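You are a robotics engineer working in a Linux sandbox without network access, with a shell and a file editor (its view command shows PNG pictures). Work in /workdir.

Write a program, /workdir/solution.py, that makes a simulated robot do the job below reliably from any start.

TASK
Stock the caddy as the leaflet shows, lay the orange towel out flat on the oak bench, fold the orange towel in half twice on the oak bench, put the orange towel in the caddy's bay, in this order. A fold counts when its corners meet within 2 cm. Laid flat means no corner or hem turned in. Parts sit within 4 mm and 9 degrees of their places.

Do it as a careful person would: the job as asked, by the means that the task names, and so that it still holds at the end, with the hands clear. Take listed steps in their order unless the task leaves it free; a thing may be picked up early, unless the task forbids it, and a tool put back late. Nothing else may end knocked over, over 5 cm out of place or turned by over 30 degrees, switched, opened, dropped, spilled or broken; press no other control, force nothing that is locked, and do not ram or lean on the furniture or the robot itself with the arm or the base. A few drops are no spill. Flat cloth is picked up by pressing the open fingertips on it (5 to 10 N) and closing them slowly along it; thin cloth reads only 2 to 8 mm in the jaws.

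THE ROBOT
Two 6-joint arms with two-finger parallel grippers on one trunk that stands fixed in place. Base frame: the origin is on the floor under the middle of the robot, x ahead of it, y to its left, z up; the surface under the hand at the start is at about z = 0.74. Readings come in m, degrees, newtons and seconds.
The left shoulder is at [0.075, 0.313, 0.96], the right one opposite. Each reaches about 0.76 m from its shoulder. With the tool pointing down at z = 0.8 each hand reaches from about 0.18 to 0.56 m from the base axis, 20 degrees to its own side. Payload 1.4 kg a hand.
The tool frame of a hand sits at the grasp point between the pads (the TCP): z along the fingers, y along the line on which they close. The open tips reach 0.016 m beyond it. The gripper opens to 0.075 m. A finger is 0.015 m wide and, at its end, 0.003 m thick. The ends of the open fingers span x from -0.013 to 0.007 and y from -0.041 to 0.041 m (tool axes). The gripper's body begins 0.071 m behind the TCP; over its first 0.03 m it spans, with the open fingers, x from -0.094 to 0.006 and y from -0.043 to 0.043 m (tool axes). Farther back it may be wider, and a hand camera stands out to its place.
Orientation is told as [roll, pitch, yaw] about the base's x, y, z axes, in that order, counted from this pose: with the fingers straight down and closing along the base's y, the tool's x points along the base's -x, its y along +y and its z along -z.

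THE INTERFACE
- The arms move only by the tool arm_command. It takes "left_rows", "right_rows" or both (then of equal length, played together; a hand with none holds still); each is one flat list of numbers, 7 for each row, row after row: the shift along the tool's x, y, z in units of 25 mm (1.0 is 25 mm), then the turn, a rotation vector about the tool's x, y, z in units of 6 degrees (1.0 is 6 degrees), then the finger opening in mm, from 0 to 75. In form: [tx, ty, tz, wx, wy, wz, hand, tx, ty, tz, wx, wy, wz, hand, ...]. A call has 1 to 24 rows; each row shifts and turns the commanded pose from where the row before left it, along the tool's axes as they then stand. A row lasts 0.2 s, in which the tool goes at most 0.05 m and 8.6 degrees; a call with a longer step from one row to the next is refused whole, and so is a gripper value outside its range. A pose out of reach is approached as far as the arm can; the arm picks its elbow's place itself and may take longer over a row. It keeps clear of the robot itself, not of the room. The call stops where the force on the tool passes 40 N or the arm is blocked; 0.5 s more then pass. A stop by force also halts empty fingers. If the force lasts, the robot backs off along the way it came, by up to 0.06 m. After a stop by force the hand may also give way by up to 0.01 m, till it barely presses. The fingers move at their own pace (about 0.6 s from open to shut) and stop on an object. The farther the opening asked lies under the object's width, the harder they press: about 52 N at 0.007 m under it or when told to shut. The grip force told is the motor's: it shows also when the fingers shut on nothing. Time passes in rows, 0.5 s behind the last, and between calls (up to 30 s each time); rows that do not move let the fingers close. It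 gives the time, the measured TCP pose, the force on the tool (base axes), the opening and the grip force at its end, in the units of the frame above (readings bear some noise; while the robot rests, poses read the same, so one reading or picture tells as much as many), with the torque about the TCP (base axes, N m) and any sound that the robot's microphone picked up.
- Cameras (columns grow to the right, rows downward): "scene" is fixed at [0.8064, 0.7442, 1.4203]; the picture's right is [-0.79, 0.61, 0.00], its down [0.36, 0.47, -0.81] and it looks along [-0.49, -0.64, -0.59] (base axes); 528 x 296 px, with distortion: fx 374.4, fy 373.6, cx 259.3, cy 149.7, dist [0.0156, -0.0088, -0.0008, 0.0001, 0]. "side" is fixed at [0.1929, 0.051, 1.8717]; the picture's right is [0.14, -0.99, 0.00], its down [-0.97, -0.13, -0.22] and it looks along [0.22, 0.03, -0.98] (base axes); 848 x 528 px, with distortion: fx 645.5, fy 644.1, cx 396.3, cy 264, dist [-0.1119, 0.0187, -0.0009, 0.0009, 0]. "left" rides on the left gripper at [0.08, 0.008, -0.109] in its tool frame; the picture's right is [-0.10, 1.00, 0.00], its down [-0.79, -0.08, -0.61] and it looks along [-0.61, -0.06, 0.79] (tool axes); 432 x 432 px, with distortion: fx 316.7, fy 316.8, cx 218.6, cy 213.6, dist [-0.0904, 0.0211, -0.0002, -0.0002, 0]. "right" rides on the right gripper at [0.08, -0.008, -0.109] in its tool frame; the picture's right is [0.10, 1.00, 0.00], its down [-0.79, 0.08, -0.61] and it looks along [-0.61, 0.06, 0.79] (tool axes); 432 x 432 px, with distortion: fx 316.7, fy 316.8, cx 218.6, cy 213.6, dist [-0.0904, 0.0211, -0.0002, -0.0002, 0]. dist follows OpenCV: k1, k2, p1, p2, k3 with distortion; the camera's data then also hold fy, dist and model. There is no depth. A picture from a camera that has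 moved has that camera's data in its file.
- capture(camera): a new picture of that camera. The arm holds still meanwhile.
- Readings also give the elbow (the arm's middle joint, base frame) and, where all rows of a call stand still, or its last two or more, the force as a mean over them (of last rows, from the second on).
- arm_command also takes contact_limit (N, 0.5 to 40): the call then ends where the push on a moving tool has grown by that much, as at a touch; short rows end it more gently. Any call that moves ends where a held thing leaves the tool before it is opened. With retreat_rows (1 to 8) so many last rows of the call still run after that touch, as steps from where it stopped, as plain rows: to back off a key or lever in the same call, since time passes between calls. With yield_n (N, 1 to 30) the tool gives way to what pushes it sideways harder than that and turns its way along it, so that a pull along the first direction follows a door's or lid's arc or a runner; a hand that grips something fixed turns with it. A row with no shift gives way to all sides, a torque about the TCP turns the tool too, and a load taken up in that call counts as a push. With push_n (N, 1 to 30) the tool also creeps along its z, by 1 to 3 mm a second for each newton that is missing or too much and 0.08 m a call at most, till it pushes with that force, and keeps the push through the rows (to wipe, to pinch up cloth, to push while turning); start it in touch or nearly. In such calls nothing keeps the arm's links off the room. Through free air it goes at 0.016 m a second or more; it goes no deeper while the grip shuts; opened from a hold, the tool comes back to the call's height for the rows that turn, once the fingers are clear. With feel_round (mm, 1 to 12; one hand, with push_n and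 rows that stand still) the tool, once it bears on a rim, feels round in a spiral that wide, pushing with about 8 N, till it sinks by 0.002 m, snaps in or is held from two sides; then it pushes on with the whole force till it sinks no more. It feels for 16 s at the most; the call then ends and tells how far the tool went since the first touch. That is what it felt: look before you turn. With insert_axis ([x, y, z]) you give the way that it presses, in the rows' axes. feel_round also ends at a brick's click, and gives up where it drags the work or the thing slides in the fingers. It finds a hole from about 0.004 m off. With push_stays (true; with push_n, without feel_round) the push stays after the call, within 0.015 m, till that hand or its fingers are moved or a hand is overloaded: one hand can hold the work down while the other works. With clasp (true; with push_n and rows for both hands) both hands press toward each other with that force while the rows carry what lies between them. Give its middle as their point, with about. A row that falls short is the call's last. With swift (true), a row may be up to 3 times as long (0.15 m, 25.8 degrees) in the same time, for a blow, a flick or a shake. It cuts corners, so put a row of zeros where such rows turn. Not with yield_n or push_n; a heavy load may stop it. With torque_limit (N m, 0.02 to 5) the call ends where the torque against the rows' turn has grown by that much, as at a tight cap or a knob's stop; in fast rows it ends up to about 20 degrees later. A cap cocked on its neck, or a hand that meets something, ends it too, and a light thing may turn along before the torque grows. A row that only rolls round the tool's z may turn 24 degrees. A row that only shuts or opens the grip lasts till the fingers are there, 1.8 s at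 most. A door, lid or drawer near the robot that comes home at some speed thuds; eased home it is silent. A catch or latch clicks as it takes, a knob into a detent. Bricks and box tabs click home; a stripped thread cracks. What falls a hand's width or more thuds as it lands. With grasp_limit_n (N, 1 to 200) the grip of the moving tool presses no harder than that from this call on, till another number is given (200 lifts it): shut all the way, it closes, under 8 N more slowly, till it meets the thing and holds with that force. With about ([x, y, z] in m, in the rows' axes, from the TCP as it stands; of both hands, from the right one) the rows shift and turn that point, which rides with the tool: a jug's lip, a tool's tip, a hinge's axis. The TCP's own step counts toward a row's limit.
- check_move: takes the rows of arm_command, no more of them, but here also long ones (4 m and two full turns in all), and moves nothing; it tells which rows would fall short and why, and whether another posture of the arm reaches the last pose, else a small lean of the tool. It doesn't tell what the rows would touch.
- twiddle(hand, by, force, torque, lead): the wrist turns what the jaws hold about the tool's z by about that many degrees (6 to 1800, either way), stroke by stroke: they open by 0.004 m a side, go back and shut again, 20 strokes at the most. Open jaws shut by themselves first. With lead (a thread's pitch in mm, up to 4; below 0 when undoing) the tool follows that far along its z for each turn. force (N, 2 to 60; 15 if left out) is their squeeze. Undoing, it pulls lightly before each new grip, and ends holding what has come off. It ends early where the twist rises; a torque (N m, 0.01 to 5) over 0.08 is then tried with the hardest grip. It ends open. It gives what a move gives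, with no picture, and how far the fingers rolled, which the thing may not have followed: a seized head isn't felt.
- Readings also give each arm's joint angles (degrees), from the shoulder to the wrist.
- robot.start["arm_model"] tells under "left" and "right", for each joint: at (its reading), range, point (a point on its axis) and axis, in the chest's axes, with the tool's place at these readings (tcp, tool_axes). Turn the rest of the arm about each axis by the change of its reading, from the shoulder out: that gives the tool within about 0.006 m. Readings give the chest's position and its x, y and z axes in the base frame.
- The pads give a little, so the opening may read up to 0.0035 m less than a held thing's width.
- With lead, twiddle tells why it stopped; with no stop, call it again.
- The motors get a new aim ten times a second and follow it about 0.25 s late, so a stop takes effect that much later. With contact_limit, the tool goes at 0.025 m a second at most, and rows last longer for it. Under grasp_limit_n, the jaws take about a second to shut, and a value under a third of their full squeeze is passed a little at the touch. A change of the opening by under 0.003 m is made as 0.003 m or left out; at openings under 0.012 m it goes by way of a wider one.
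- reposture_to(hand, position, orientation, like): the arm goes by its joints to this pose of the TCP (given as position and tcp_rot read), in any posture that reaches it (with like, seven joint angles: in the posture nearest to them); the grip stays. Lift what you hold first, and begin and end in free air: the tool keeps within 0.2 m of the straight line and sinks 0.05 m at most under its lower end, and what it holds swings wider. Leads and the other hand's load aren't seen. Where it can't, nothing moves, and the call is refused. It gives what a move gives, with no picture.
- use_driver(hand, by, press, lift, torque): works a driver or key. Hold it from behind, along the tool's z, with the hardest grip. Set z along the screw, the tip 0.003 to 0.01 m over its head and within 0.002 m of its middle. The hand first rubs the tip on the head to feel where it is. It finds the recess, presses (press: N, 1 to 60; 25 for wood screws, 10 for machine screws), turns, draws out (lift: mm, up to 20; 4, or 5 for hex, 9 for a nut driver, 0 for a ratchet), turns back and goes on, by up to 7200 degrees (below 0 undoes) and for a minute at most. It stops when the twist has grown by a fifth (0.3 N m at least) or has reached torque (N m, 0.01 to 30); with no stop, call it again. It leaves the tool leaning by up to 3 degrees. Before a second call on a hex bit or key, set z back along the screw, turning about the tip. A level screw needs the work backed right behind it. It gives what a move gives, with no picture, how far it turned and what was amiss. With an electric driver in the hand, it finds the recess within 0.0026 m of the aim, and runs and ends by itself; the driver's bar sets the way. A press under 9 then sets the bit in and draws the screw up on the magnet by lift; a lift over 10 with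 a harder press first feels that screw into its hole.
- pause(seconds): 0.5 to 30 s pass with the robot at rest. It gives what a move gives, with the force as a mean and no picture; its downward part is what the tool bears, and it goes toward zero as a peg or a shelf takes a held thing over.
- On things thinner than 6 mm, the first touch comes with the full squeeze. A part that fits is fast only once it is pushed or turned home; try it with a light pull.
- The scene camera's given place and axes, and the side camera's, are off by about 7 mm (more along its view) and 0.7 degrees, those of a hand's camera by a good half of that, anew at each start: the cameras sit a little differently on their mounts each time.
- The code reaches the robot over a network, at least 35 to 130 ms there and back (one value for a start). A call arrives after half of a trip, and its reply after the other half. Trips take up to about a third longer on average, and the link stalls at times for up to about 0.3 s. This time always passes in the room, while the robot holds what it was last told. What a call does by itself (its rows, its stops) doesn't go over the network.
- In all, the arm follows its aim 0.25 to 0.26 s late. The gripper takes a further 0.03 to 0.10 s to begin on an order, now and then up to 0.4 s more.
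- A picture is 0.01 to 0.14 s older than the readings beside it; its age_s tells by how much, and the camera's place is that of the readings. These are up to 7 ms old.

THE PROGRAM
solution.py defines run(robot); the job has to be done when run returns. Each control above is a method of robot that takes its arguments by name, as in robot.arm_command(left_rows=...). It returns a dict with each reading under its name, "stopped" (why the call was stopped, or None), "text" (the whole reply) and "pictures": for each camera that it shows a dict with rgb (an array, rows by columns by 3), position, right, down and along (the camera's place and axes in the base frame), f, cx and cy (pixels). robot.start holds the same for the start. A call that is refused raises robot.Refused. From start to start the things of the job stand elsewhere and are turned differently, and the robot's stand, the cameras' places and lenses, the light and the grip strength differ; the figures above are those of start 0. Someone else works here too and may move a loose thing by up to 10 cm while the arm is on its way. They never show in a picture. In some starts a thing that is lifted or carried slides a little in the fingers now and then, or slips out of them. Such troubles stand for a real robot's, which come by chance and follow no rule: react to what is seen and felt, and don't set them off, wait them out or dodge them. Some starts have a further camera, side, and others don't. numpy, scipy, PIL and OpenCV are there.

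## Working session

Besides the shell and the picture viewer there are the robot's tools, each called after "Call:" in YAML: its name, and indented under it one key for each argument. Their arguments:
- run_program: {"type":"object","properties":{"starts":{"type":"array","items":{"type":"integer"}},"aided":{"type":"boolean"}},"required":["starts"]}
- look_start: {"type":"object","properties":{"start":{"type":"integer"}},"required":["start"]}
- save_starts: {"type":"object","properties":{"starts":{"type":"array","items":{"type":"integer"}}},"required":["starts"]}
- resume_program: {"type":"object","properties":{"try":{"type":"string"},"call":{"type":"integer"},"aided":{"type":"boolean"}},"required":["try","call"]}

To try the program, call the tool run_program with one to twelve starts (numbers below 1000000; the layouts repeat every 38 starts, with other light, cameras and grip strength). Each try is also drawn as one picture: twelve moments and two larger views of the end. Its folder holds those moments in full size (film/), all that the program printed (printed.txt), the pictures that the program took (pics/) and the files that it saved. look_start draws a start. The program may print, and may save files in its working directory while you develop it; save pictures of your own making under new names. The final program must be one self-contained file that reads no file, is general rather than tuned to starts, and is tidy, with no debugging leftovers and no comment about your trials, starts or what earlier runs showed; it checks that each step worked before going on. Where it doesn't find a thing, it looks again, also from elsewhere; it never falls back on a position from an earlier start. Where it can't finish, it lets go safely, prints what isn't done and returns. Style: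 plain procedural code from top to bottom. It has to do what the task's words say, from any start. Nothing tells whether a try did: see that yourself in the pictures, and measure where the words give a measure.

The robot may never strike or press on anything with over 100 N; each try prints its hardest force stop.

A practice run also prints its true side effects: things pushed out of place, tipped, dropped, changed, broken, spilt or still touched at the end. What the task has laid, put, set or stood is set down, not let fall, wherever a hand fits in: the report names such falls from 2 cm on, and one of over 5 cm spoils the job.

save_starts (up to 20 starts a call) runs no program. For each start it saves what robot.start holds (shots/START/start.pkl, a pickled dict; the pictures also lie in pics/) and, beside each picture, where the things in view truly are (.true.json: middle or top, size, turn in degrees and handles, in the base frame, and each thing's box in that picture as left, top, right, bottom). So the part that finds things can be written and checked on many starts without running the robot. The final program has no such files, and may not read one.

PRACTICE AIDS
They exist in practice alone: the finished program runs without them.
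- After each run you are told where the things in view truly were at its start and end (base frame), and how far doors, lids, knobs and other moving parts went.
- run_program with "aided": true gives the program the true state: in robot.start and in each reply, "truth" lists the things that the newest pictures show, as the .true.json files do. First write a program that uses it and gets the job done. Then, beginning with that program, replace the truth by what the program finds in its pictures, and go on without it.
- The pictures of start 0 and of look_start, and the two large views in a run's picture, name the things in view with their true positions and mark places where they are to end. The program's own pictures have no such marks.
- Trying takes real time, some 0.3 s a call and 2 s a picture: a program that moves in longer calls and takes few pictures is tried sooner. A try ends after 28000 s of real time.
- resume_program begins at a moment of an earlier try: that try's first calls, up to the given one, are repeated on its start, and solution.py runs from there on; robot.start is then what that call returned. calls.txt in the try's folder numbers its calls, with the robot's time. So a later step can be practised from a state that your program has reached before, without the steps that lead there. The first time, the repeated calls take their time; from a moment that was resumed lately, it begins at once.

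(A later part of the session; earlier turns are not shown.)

```bash
cd /workdir && ls && wc -l src/*.py
```

```text
D.pkl
__pycache__
ba.py
dv.py
exp.py
exp_collect.py
lib.py
mk.sh
mont.py
pics
prof.py
runs
shots
solution.py
src
start0
t1.py
t10.py
t11.py
t12.py
t2.py
t3.py
t4.py
t5.py
t6.py
t7.py
t8.py
t9.py
tt.py
v
   75 src/bench.py
  165 src/cal.py
   43 src/cam.py
   35 src/dev.py
   56 src/devmore.py
   63 src/devmotion.py
   96 src/kin.py
  269 src/move.py
   44 src/see.py
  231 src/see2.py
  243 src/stock.py
  180 src/survey.py
 1500 total
```

```bash
cd /workdir && cat src/move.py
```

```text
# ---------------------------------------------------------------- moving
# Rows are steps from the commanded pose, which is kept in state["aim"]. Friction holds each joint back by its
# lag, so the aim leads by that much along the way the joint last turned.

LAG = np.array([0.3, 0.8, 0.55, 0.4, 0.35, 0.35])
BACKLASH = np.array([0.1, 0, 0, 0, 0, 0])


def read_pose(hand):
    reply = state["reply"]
    return np.array(reply[hand + "_position"]), Rotation.from_euler("xyz", reply[hand + "_tcp_rot"], degrees=True).as_matrix() @ TOOL_DOWN


def joints_now(hand):
    return joints_for(hand, *read_pose(hand)) - BACKLASH * state["way"][hand]


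def tool_now(hand):
    return true_pose(hand, joints_now(hand))


def width_now(hand):
    return state["reply"][hand + "_grip_width"]


def play(rows, **options):
    """Plays rows, a list for each hand; tells why they were stopped, if they were."""
    for first in range(0, len(next(iter(rows.values()))), 24):
        flat = {hand + "_rows": [float(x) for row in part[first:first + 24] for x in row] for hand, part in rows.items()}
        state["reply"] = state["robot"].arm_command(**flat, **options)
        if state["reply"]["stopped"]:
            for hand in rows:
                state["aim"][hand] = read_pose(hand)
            return state["reply"]["stopped"]
    return None


def command(paths, touching=False, **options):
    """Leads each hand through its list of joint readings; the lists are equally long."""
    aims, runs = {}, {}
    for hand, path in paths.items():
        last, way, runs[hand] = joints_now(hand), state["way"][hand], np.zeros(6)
        aims[hand] = [state["aim"][hand]]
        for q in path:
            moving = np.abs(q - last) > 0.06
            turned = np.where(moving, np.sign(q - last), way)
            runs[hand] = np.where(turned == way, runs[hand], 0) + np.abs(q - last) * moving
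            way, last = turned, np.where(moving, q, last)
            aims[hand].append(pose_for(hand, q + LAG * way))
        state["way"][hand], state["aim"][hand] = way, aims[hand][-1]
    rows = {hand: [] for hand in paths}
    for k in range(len(path)):
        steps = {hand: (a[k + 1][0] - a[k][0], rotvec(a[k][1].T @ a[k + 1][1])) for hand, a in aims.items()}
        count = max(int(max(np.linalg.norm(shift) / 0.048, np.linalg.norm(turn) / 0.145)) + 1 for shift, turn in steps.values())
        for hand, (shift, turn) in steps.items():
            for part in range(count):
                axes = aims[hand][k][1] @ rot(turn * part / count)
                rows[hand].append([*(shift @ axes / count / 0.025), *(np.degrees(turn) / count / 6), state["grip"][hand]])
    for hand in paths:
        rows[hand].append([0] * 6 + [state["grip"][hand]])
    stopped = play(rows, **options)
    for hand, path in paths.items():
        if not stopped and not touching:
            q, aimed = joints_now(hand), joints_for(hand, *state["aim"][hand])
            missed = np.linalg.norm(pose_for(hand, q)[0] - pose_for(hand, path[-1])[0]) > 0.02
            state["aim"][hand] = pose_for(hand, np.where((runs[hand] > 0.4) | missed, q + LAG * state["way"][hand], aimed))
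        log('move', hand[0], len(rows[hand]), 't' * touching, np.round(tool_now(hand)[0], 4), np.round((tool_now(hand)[0] - true_pose(hand, path[-1])[0]) * 1000, 1), round(width_now(hand) * 1000, 1), stopped or '', extra())  #dev
    return stopped


def set_grip(hands, opening, **options):
    for hand in hands:
        state["grip"][hand] = opening * 1000.0
    return play({hand: [[0] * 6 + [opening * 1000.0]] for hand in hands}, **options)


def poses_between(a, b, count):
    turn = rotvec(a[1].T @ b[1])
    return [(a[0] + (b[0] - a[0]) * k / count, a[1] @ rot(turn * k / count)) for k in range(1, count + 1)]


def steps_between(a, b, step):
    return int(max(np.linalg.norm(b[0] - a[0]) / step, np.linalg.norm(rotvec(a[1].T @ b[1])) / 0.12)) + 1


def straight(hand, a, b, step):
    return [read_joints(hand, *pose) for pose in poses_between(a, b, steps_between(a, b, step))]


def by_joints(hand, a, b, step):
    count = int(max(np.abs(b - a).max() / 6.5, np.linalg.norm(pose_for(hand, a)[0] - pose_for(hand, b)[0]) / step)) + 1
    return [a + (b - a) * k / count for k in range(1, count + 1)]


def slide(hand, goal, step=0.02, **options):
    """Moves the tool in a straight line."""
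    return command({hand: straight(hand, tool_now(hand), goal, step)}, **options)


def settle(hand, goal, within):
    """Corrects the tool's place till it is within so much of the goal."""
    for _ in range(3):
        if np.linalg.norm((tool_now(hand)[0] - goal[0]) * [1, 1, 0.5]) < within or slide(hand, goal):
            break


def look(hand):
    picture = state["robot"].capture(camera=hand)
    view = hand_view(hand, picture["pictures"][hand], width_now(hand))
    view["joints"] = view["joints"] - BACKLASH * state["way"][hand]
    place_view(view)
    keep(view, picture)  #dev
    return view


# ---------------------------------------------------------------- keeping clear

ENVELOPES = {"yellow": [(0.078, 0.012), (0.108, 0.0165)], "white": [(0.086, 0.016)], "red": [(0.074, 0.025), (0.086, 0.017), (0.128, 0.005)],
             "blue": [(0.09, 0.018), (0.128, 0.0105)], "pink": [(0.108, 0.011)], "purple": [(0.055, 0.0135), (0.084, 0.0085)], "green": [(0.056, 0.026)]}
WALL_Y = -0.6


@functools.lru_cache(None)
def gripper_balls(millimetres):
    """The gripper as balls in tool axes, rows of place and radius: first the two blades, then the rest."""
    half, blades = millimetres / 2000.0, []
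    for back in np.linspace(0, 0.058, 7):
        low, high = max(-0.09, -0.009 - 1.45 * back), 0.007 - 0.09 * back
        for s in np.linspace(-1, 1, 2 + int((high - low) / 0.016)):
            thick = 0.003 + back * (0.12 + 0.26 * (1 - s * s))
            blades += [[(low + high + s * (high - low)) / 2, side * y, 0.016 - back, 0.0] for side in (-1, 1) for y in (half, half + thick)]
    outer = max(0.046, half + 0.024)
    rest = [[x, y, z, 0.004] for x in (-0.09, -0.067, -0.044, -0.021, 0.002) for y in np.linspace(-outer, outer, 9) for z in (-0.066, -0.097)]
    rest += [[x, y, -0.048, 0.004] for x in (-0.07, -0.044, -0.018) for y in (-outer, -half - 0.014, half + 0.014, outer)]
    rest += [[-0.044, 0, z, 0.042] for z in (-0.125, -0.16, -0.19)] + [[x, 0, -0.128, 0.009] for x in (0.0, 0.015, 0.03, 0.045, 0.06)]
    return np.array(blades), np.array(rest + [[0.088, 0, -0.118, 0.03]])


def supply_balls(thing):
    angle = np.linspace(0, 2 * math.pi, 8, endpoint=False)
    heights = np.linspace(0, HEIGHTS[thing["name"]], 6)
    radii = [next(r for top, r in ENVELOPES[thing["name"]] if top >= h - 1e-6) for h in heights]
    own = np.array([[r * math.cos(a), r * math.sin(a), h] for h, r in zip(heights, radii) for a in angle])
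    return np.column_stack([thing["at"] + own @ thing["axes"].T, np.zeros(len(own))])


def outside(a, b):
    """Distance from a body, given the distances beyond two of its faces that meet squarely."""
    return np.hypot(np.maximum(a, 0), np.maximum(b, 0)) + np.minimum(np.maximum(a, b), 0)


def gap_to_supply(thing, points):
    own = (points - thing["at"]) @ thing["axes"]
    out = np.hypot(own[:, 0], own[:, 1])
    return np.min([outside(out - r, np.maximum(own[:, 2] - top, -own[:, 2])) for top, r in ENVELOPES[thing["name"]]], axis=0)


def gap_to_box(thing, half, top, points):
    own = np.abs((points - thing["at"]) @ thing["axes"])
    return outside(outside(own[:, 0] - half[0], own[:, 1] - half[1]), points[:, 2] - top)


def gaps(points, without=()):
    """Distance of each point from all that stands about, but for what is named in without."""
    found = [points[:, 1] - WALL_Y, outside(points[:, 0] - 0.14, points[:, 2] - 0.93)]
    if "bench" not in without:
        found.append(points[:, 2] - BENCH_Z)
    for name, thing in state["things"].items():
        if name in without:
            continue
        if name in PROFILES:
            found.append(gap_to_supply(thing, points))
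        elif name == "leaflet":
            x, y, z = ((points - thing["at"]) @ thing["axes"]).T
            face = np.max([z * math.cos(LEAFLET_SLOPE) - x * math.sin(LEAFLET_SLOPE), z - LEAFLET_TOP, x - 0.22], axis=0)
            found.append(outside(face, np.abs(y) - LEAFLET_HALF) - 0.006)
        else:
            half, top = {"caddy": (CADDY_HALF, CADDY_TOP), "tray": (TRAY_HALF, TRAY_TOP)}.get(name) or (thing["half"], thing["top"])
            found.append(gap_to_box(thing, half, top, points))
    return np.min(found, axis=0)


def clearance(hand, pose, opening, held=None, without=(), q=None):
    """The least distance of the hand, its forearm and what it holds from anything else."""
    p, R = pose
    balls = np.vstack(gripper_balls(round(opening * 1000)) + ((supply_balls(held),) if held else ()))
    q = joints_for(hand, p, R) if q is None else q
    out = heading(q[0])
    upper, link = (math.sin(a) * out + math.cos(a) * UP for a in np.radians([q[1], q[1] + q[2] + q[3]]))
    elbow, wrist = ARM_BASE[hand] + SHOULDER_OUT * out + UPPER_ARM * upper, p - R @ WRIST_TO_TCP - WRIST_LINK * link
    points = np.vstack([p + balls[:, :3] @ R.T, wrist + np.linspace(0, 0.8, 5)[:, None] * (elbow - wrist)])
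    camera = points[len(balls) - (len(supply_balls(held)) if held else 0) - 1]
    own_arm = np.linalg.norm((camera - ARM_BASE[hand])[:2]) - 0.085
    return min(float((gaps(points, without) - np.append(balls[:, 3], [0.045] * 5)).min()), own_arm)


def within_reach(hand, pose):
    return joint_margin(read_joints(hand, *pose))


def raised(hand, pose, z):
    """The pose at height z or above, drawn toward the arm as far as its reach needs."""
    p = np.array([pose[0][0], pose[0][1], max(z, pose[0][2])])
    for _ in range(12):
        if z <= pose[0][2] or within_reach(hand, (p, pose[1])) > 0:
            break
        p = p + 0.015 * unit((ARM_BASE[hand] - p) * [1, 1, 0])
    return p, pose[1]


def travel(hand, goal, without=()):
    """Takes the hand to the goal by the lowest way that keeps clear of everything."""
    start, held = tool_now(hand), state["held"][hand]
    opening, step = max(width_now(hand), state["grip"][hand] / 1000.0), 0.028 if held else 0.04
    ends = [(pose[0], clearance(hand, pose, opening, held, without)) for pose in (start, goal)]
    best = None
    for lift in np.arange(0, 0.25, 0.03):
        z = min(start[0][2], goal[0][2]) + lift
        up, over = raised(hand, start, z), raised(hand, goal, z)
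        first, second = read_joints(hand, *up), read_joints(hand, *over)
        path = straight(hand, start, up, 0.02) + [first] if z > start[0][2] + 0.005 else []
        path += by_joints(hand, first, second, step)
        path += [second] + straight(hand, over, goal, 0.02) if z > goal[0][2] + 0.005 else [read_joints(hand, *goal)]
        spare = 1.0
        for q in by_halves(path):
            pose = true_pose(hand, q)
            need = min([0.025] + [gap + 0.25 * np.linalg.norm(pose[0] - p) for p, gap in ends]) - 0.003
            spare = min(spare, clearance(hand, pose, opening, held, without, q) - need, (joint_margin(q) + 5) / 500)
        if best is None or spare > best[0]:
            best = spare, path
        if spare >= 0:
            break
    log('travel', hand[0], round(lift, 2), round(best[0], 3), np.round([e[1] for e in ends], 3))  #dev
    return command({hand: best[1]})


def by_halves(path):
    return path + [(a + b) / 2 for a, b in zip(path, path[1:])]


def park(hand):
    side = np.sign(ARM_BASE[hand][1])
    if side * tool_now(hand)[0][1] < 0.36 or tool_now(hand)[0][2] < 0.93:
        travel(hand, (np.array([0.29, side * 0.39, 0.97]), tool_axes(side * 15, 0)))


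def lookout(hand, target, turn, tilt, distance):
    """A clear pose from which the hand's camera sees the target, near the wanted turn from the arm's way, tilt and distance."""
    place, _ = mount_of(hand)
    yaw, best = bearing(target - ARM_BASE[hand]), None
    options = [(abs(more) + 0.7 * abs(lean) + 200 * farther + 40 * (1 - part), more, lean, farther, part) for more in (0, 10, 20, 30, 40)
               for lean in (0, -12, 12) for farther in (0, 0.04, 0.09, 0.15) for part in (1.0, 0.5)]
    for _, more, lean, farther, part in sorted(options):
        R = tool_axes(yaw + part * turn, tilt + more, lean)
        pose = target - R @ (place + (distance + farther) * unit([-0.38, -0.04 * np.sign(place[1]), 0.92])), R
        if within_reach(hand, pose) > 2 and clearance(hand, pose, state["grip"][hand] / 1000.0, state["held"][hand]) > state["berth"]:
            best = pose
            break
    return best


def look_at(hand, target, turn=0, tilt=0, distance=0.28):
    pose = lookout(hand, np.asarray(target, float), turn, tilt, distance)
    if pose is None:
        return None
    travel(hand, pose)
    return look(hand)
```

```bash
cd /workdir && cat src/stock.py exp.py src/dev.py
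```

```text
# ---------------------------------------------------------------- stocking the caddy

# Heights above its foot at which each supply may be gripped, the best first.
GRIP_HEIGHTS = {"yellow": (0.058, 0.066), "white": (0.066, 0.076, 0.084), "red": (0.056, 0.064), "blue": (0.072, 0.082),
                "pink": (0.048, 0.056), "purple": (0.044, 0.054), "green": (0.044, 0.052, 0.058)}
GRIP_WIDTHS = {"yellow": 0.024, "white": 0.032, "red": 0.05, "blue": 0.036, "pink": 0.021, "purple": 0.027, "green": 0.052}
TILTS = (-20, -10, 0, 10, 20, 30, 40, 50, 58)


def standing(name, foot):
    return {"name": name, "at": np.array(foot, float), "axes": np.eye(3)}


def in_tool(thing, pose):
    return dict(thing, at=(thing["at"] - pose[0]) @ pose[1], axes=pose[1].T @ thing["axes"])


def in_room(held, pose):
    return dict(held, at=pose[0] + pose[1] @ held["at"], axes=pose[1] @ held["axes"])


def open_for(name, spare):
    return min(0.075, 2 * max(r for _, r in ENVELOPES[name]) + spare)


def best_approach(hand, name, foot, tilt, height, spare):
    """The best way for the hand to come to, or leave, the supply standing at foot: merit, pose, and the way back."""
    best, opening = (-1e9, None, None), open_for(name, spare)
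    for turn in sorted(range(-105, 106, 15), key=abs):
        yaw = bearing(foot - ARM_BASE[hand]) + turn
        pose = foot + UP * height, tool_axes(yaw, tilt)
        reach = within_reach(hand, pose)
        if reach < 0 or 12 + 4 - 0.03 * abs(turn) < best[0]:
            continue
        gap = clearance(hand, pose, opening, None, (name,))
        for back in (unit(UP - pose[1][:, 2]), UP, -pose[1][:, 2]):
            if 1000 * min(gap, 0.012) + 4 - 0.03 * abs(turn) <= best[0]:
                break
            way_gap = min(clearance(hand, (pose[0] + d * back, pose[1]), opening, None, (name,)) for d in (0.025, 0.05, 0.08))
            way_reach = min(reach, within_reach(hand, (pose[0] + 0.08 * back, pose[1])), within_reach(hand, (pose[0] + 0.035 * UP, pose[1])))
            merit = 1000 * min(gap, way_gap, 0.012) + 0.5 * min(way_reach, 8) - 0.03 * abs(turn)
            if way_reach >= 0 and merit > best[0]:
                best = merit, pose, back
    return best


def plan_grip(hand, name, source, target):
    """The tilt and height of grip that suit both ends of a carry: merit, and the approaches at both ends."""
    best = -1e9, None, None
    for tilt in TILTS:
        for rank, height in enumerate(GRIP_HEIGHTS[name]):
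            body = gripper_balls(round(1000 * GRIP_WIDTHS[name]))[1]
            own_gap = (gap_to_supply(standing(name, np.zeros(3)), UP * height + body[:, :3] @ tool_axes(0, tilt).T) - body[:, 3]).min()
            cost = 1.0 * rank + 0.04 * abs(tilt - 15) + 500 * max(0.0, 0.008 - own_gap)
            if own_gap < 0.002 or 16 - cost < best[0]:
                continue
            there = best_approach(hand, name, target, tilt, height, 0.012)
            here = best_approach(hand, name, source, tilt, height, 0.02) if there[0] - cost > best[0] else there
            if min(here[0], there[0]) - cost > best[0]:
                best = min(here[0], there[0]) - cost, here[1:], there[1:]
                log_plan = (tilt, height, round(here[0], 1), round(there[0], 1), round(own_gap, 4))  #dev
    log('plan', hand, name, round(best[0], 1), log_plan if best[1] else None)  #dev
    return best


def handover_spots(name):
    """Free places on the bench that both hands reach, the best first."""
    points = MAP_POINTS[::5, ::5].reshape(-1, 3)
    room = np.minimum(gaps(points + 0.005 * UP, ("bench", name)), 2 * (points[:, 0] - state["front"]))
    left, right = (np.linalg.norm((points - ARM_BASE[hand])[:, :2], axis=1) for hand in OTHER)
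    merit = np.minimum(room, 0.09) - 0.6 * np.maximum(left - 0.45, 0) - 0.6 * np.maximum(right - 0.42, 0) - np.maximum(0.3 - right, 0) - np.maximum(0.3 - points[:, 0], 0)
    spots = []
    for k in np.argsort(-np.where(room > 0.035, merit, -9))[:200]:
        if room[k] > 0.035 and all(np.linalg.norm(points[k] - other) > 0.07 for other in spots):
            spots.append(points[k])
    return spots[:5]


def see_held(hand, view):
    """Measures how the supply sits in the fingers; False if it isn't seen there."""
    held, (p, R) = state["held"][hand], view["tool"]
    expected, best = in_room(held, view["tool"]), None
    pivot = cross(R[:, 1], expected["at"] - p)
    for slip, swing in ((0.001, 0.7), (0.012, 12.0)):
        ways = np.array([[*(slip * R[:, 0]), 0, 0, 0], [*(slip * R[:, 2]), 0, 0, 0], [*(0.001 * R[:, 1]), 0, 0, 0],
                         [*(math.radians(swing) * pivot), *(math.radians(swing) * R[:, 1])], [0, 0, 0, *(0.012 * unit(cross(R[:, 1], expected["axes"][:, 2])))]])
        seen = fit_thing(view, expected, ways, (), (4, 3, 2.5) if slip < 0.005 else (24, 14, 8, 5, 3, 2.5))
        if seen and (best is None or seen["whole"] > 1.25 * best["whole"]):
            best = seen
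    log('held', hand, held["name"], None if best is None else (round(best["match"], 2), round(best["whole"], 2), np.round((best["at"] - expected["at"]) @ R * 1000, 1), np.round(np.degrees(rotvec(best["axes"] @ expected["axes"].T)) @ R, 1)), truth_of(best) if best else '')  #dev
    if best is None or best["match"] < 0.3:
        return False
    state["held"][hand] = in_tool({key: best[key] for key in ("name", "at", "axes")}, view["tool"])
    return True


def holding(hand):
    return state["held"][hand] is not None and width_now(hand) > 0.4 * GRIP_WIDTHS[state["held"][hand]["name"]]


def pick(hand, name, approach):
    """Takes the supply up; False if it wasn't where it had been, or wasn't caught."""
    (p, R), back = approach
    known = state["things"][name]
    offset = p - known["at"]
    state["grip"][hand] = 1000 * open_for(name, 0.02)
    travel(hand, (p + 0.08 * back, R))
    view = look(hand)
    seen = spot(view, name)
    log('pick', name, truth_of(seen) if seen else None)  #dev
    if not seen:
        del state["things"][name]
        return False
    moved = np.linalg.norm((seen["at"] - known["at"])[:2]) > 0.012
    record(view, seen)
    if moved:
        return False
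    goal = seen["at"] + offset, R
    slide(hand, goal, 0.016)
    settle(hand, goal, 0.002)
    pose = tool_now(hand)
    set_grip([hand], 0.0)
    held = in_tool(standing(name, seen["at"]), pose)
    held["at"][1] = 0.0
    state["held"][hand] = held
    log('gripped', name, width_now(hand))  #dev
    if holding(hand):
        del state["things"][name]
        slide(hand, (tool_now(hand)[0] + 0.03 * UP, R), 0.01)
        if holding(hand):
            see_held(hand, look(hand))
            return True
    state["held"][hand] = None
    set_grip([hand], open_for(name, 0.02))
    slide(hand, (goal[0] + 0.08 * back, R))
    return False


def carrying_pose(hand, foot, R):
    """The pose near the axes R at which the held supply stands upright with its foot there."""
    held = state["held"][hand]
    axis = R @ held["axes"][:, 2]
    R = rot(unit(cross(axis, UP)) * math.acos(min(1.0, axis[2]))) @ R
    return foot - R @ held["at"], R


def foot_now(hand):
    return in_room(state["held"][hand], tool_now(hand))["at"]


def let_go(hand, back):
    """Opens the fingers round the supply and draws the hand back."""
    thing = in_room(state["held"][hand], tool_now(hand))
    set_grip([hand], min(0.075, width_now(hand) + 0.006))
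    set_grip([hand], open_for(thing["name"], 0.012))
    state["held"][hand] = None
    state["things"][thing["name"]] = upright(thing)
    p, R = tool_now(hand)
    command({hand: straight(hand, (p, R), (p + 0.02 * back, R), 0.007) + straight(hand, (p + 0.02 * back, R), (p + 0.08 * back, R), 0.02)})


def set_down(hand, foot, approach):
    """Stands the held supply on the bench."""
    (_, R), back = approach
    name = state["held"][hand]["name"]
    travel(hand, carrying_pose(hand, foot + 0.025 * UP, R))
    if not holding(hand):
        return False
    see_held(hand, look(hand))
    slide(hand, carrying_pose(hand, foot + 0.004 * UP, R), 0.008)
    for depth in (0.003, 0.007, 0.012):
        slide(hand, carrying_pose(hand, foot - depth * UP, R), 0.003, touching=True)
        if not holding(hand):
            return False
        if foot_now(hand)[2] > foot[2] - depth + 0.002:
            break
    log('down', name, np.round((foot_now(hand) - foot) * 1000, 1))  #dev
    let_go(hand, back)
    view = look(hand)
    seen = spot(view, name)
    log('stood', name, truth_of(seen) if seen else None)  #dev
    if seen:
        record(view, seen, 0.0)
    return bool(seen)


def insert(hand, approach):
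    """Stands the held supply in its ring."""
    (_, R), back = approach
    name = state["held"][hand]["name"]
    travel(hand, carrying_pose(hand, hole_of(name) + 0.014 * UP, R))
    for attempt in range(4):
        if not holding(hand):
            return False
        view = look(hand)
        see_held(hand, view)
        state["things"][name] = in_room(state["held"][hand], view["tool"])
        caddy = spot(view, "caddy")
        del state["things"][name]
        log('hover', name, truth_of(caddy) if caddy else None)  #dev
        hole = hole_of(name, caddy)
        goal = carrying_pose(hand, hole + 0.004 * UP, R)
        slide(hand, goal, 0.005)
        settle(hand, goal, 0.0007)
        look(hand)  #dev
        log('rim', name, np.round((foot_now(hand) - hole) * 1000, 1), truth_of(in_room(state["held"][hand], tool_now(hand))), true_miss(name))  #dev
        slide(hand, carrying_pose(hand, hole - 0.012 * UP, R), 0.004, touching=True)
        log('in', name, np.round((foot_now(hand) - hole) * 1000, 1))  #dev
        if foot_now(hand)[2] < hole[2] - 0.005:
            break
        slide(hand, carrying_pose(hand, hole + 0.01 * UP, R), 0.008)
    else:
        return False
    for depth in (0.026, 0.034):
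        slide(hand, carrying_pose(hand, hole - depth * UP, R), 0.005, touching=True)
        if foot_now(hand)[2] < hole[2] - 0.019:
            break
    log('floor', name, np.round((foot_now(hand) - hole) * 1000, 1))  #dev
    let_go(hand, back)
    state["things"][name] = dict(standing(name, [*hole_of(name)[:2], CADDY_FLOOR]), **{"sunk to": CADDY_TOP})
    look(hand)  #dev
    log('left in', name, true_miss(name))  #dev
    return True


def stock(name):
    for attempt in range(3):
        if name not in state["things"]:
            return False
        park("right")
        for spot_ in handover_spots(name):
            merit, here, there = plan_grip("left", name, state["things"][name]["at"], spot_)
            if merit > 4 and plan_grip("right", name, spot_, hole_of(name) - 0.022 * UP)[0] > 2:
                break
        else:
            return False
        if pick("left", name, here) and set_down("left", spot_, there):
            break
    park("left")
    merit, here, there = plan_grip("right", name, state["things"][name]["at"], hole_of(name) - 0.022 * UP)
    return pick("right", name, here) and insert("right", there)


def run(robot):
    begin(robot)
    log('survey', survey(), {n: truth_of(t) for n, t in state['things'].items() if n in PROFILES or n == 'caddy'}, state['front'], np.round(state['unknowns']['left'], 1), np.round(state['unknowns']['right'], 1))
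    for name in SUPPLIES:
        log('STOCK', name, stock(name))
        if state['held']['left'] or state['held']['right']: break


import pickle, time, traceback
LOG = []
NM = dict(blue='blue screen spray', red='red air blower', white='white swab tube', yellow='yellow key brush', green='green gel tub', purple='purple lube bottle', pink='pink keycap puller', caddy='grey cleaning caddy', towel='orange towel', tray='beige supplies tray')
TRUTH = {}
np.set_printoptions(suppress=True, legacy='1.25')
def log(*a):
    with open('log.txt', 'a') as f: print('%d' % state.get('reply', {}).get('time', 0), '#%d' % len(LOG), *a, file=f)
def extra():
    return ' | '.join(l[:150] for l in state['reply']['text'].split('\n') if not l.startswith(('left_', 'right_', 'time', 'chest', 'left joint', 'right joint', 'stopped')) and l.strip() and 'truth' not in l[:20])
def keep(view, reply):
    for t in reply.get('truth') or []: TRUTH[t['name']] = t
    LOG.append(dict({k: view[k] for k in ('K', 'dist', 't', 'R', 'hand', 'joints', 'opening', 'tool')}, png=cv2.imencode('.png', view['rgb'])[1], truth=reply.get('truth'),
                    held=state['held'][view['hand']], things={n: {k: v for k, v in t.items()} for n, t in state['things'].items()}, unknowns=dict(state['unknowns'])))
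def truth_of(t):
    T = TRUTH.get(NM[t['name']])
    o = 'm%.2f n%d ' % (t['match'], len(t['edges'][0])) if 'match' in t else ''
    if not T: return o + str(np.round(t['at'], 3))
    c = t['at'] + (t['axes'][:, 2] * HEIGHTS[t['name']] / 2 if t['name'] in HEIGHTS else -0.014 * UP)
    return o + 'err' + str(np.round((c - T['centre']) * 1000, 1)) + ' tilt %s' % T.get('tilt')
def true_miss(name):
    T, C = TRUTH.get(NM[name]), TRUTH.get(NM['caddy'])
    if not T or not C: return ''
    h = np.array(C['centre']) + rot(UP * np.radians(C['yaw'])) @ [RINGS[name][0], RINGS[name][1], 0.014 + HEIGHTS[name] / 2]
    return 'miss' + str(np.round((T['centre'] - h) * 1000, 1)) + ' tilt %s' % T.get('tilt')
def save():
    pickle.dump(dict(log=LOG, state={k: v for k, v in state.items() if k not in ('robot', 'reply')}), open('log.pkl', 'wb'))
job = run
def run(robot):
    try:
        job(robot)
    except Exception:
        log(traceback.format_exc()); print('CRASH')
    save()
```

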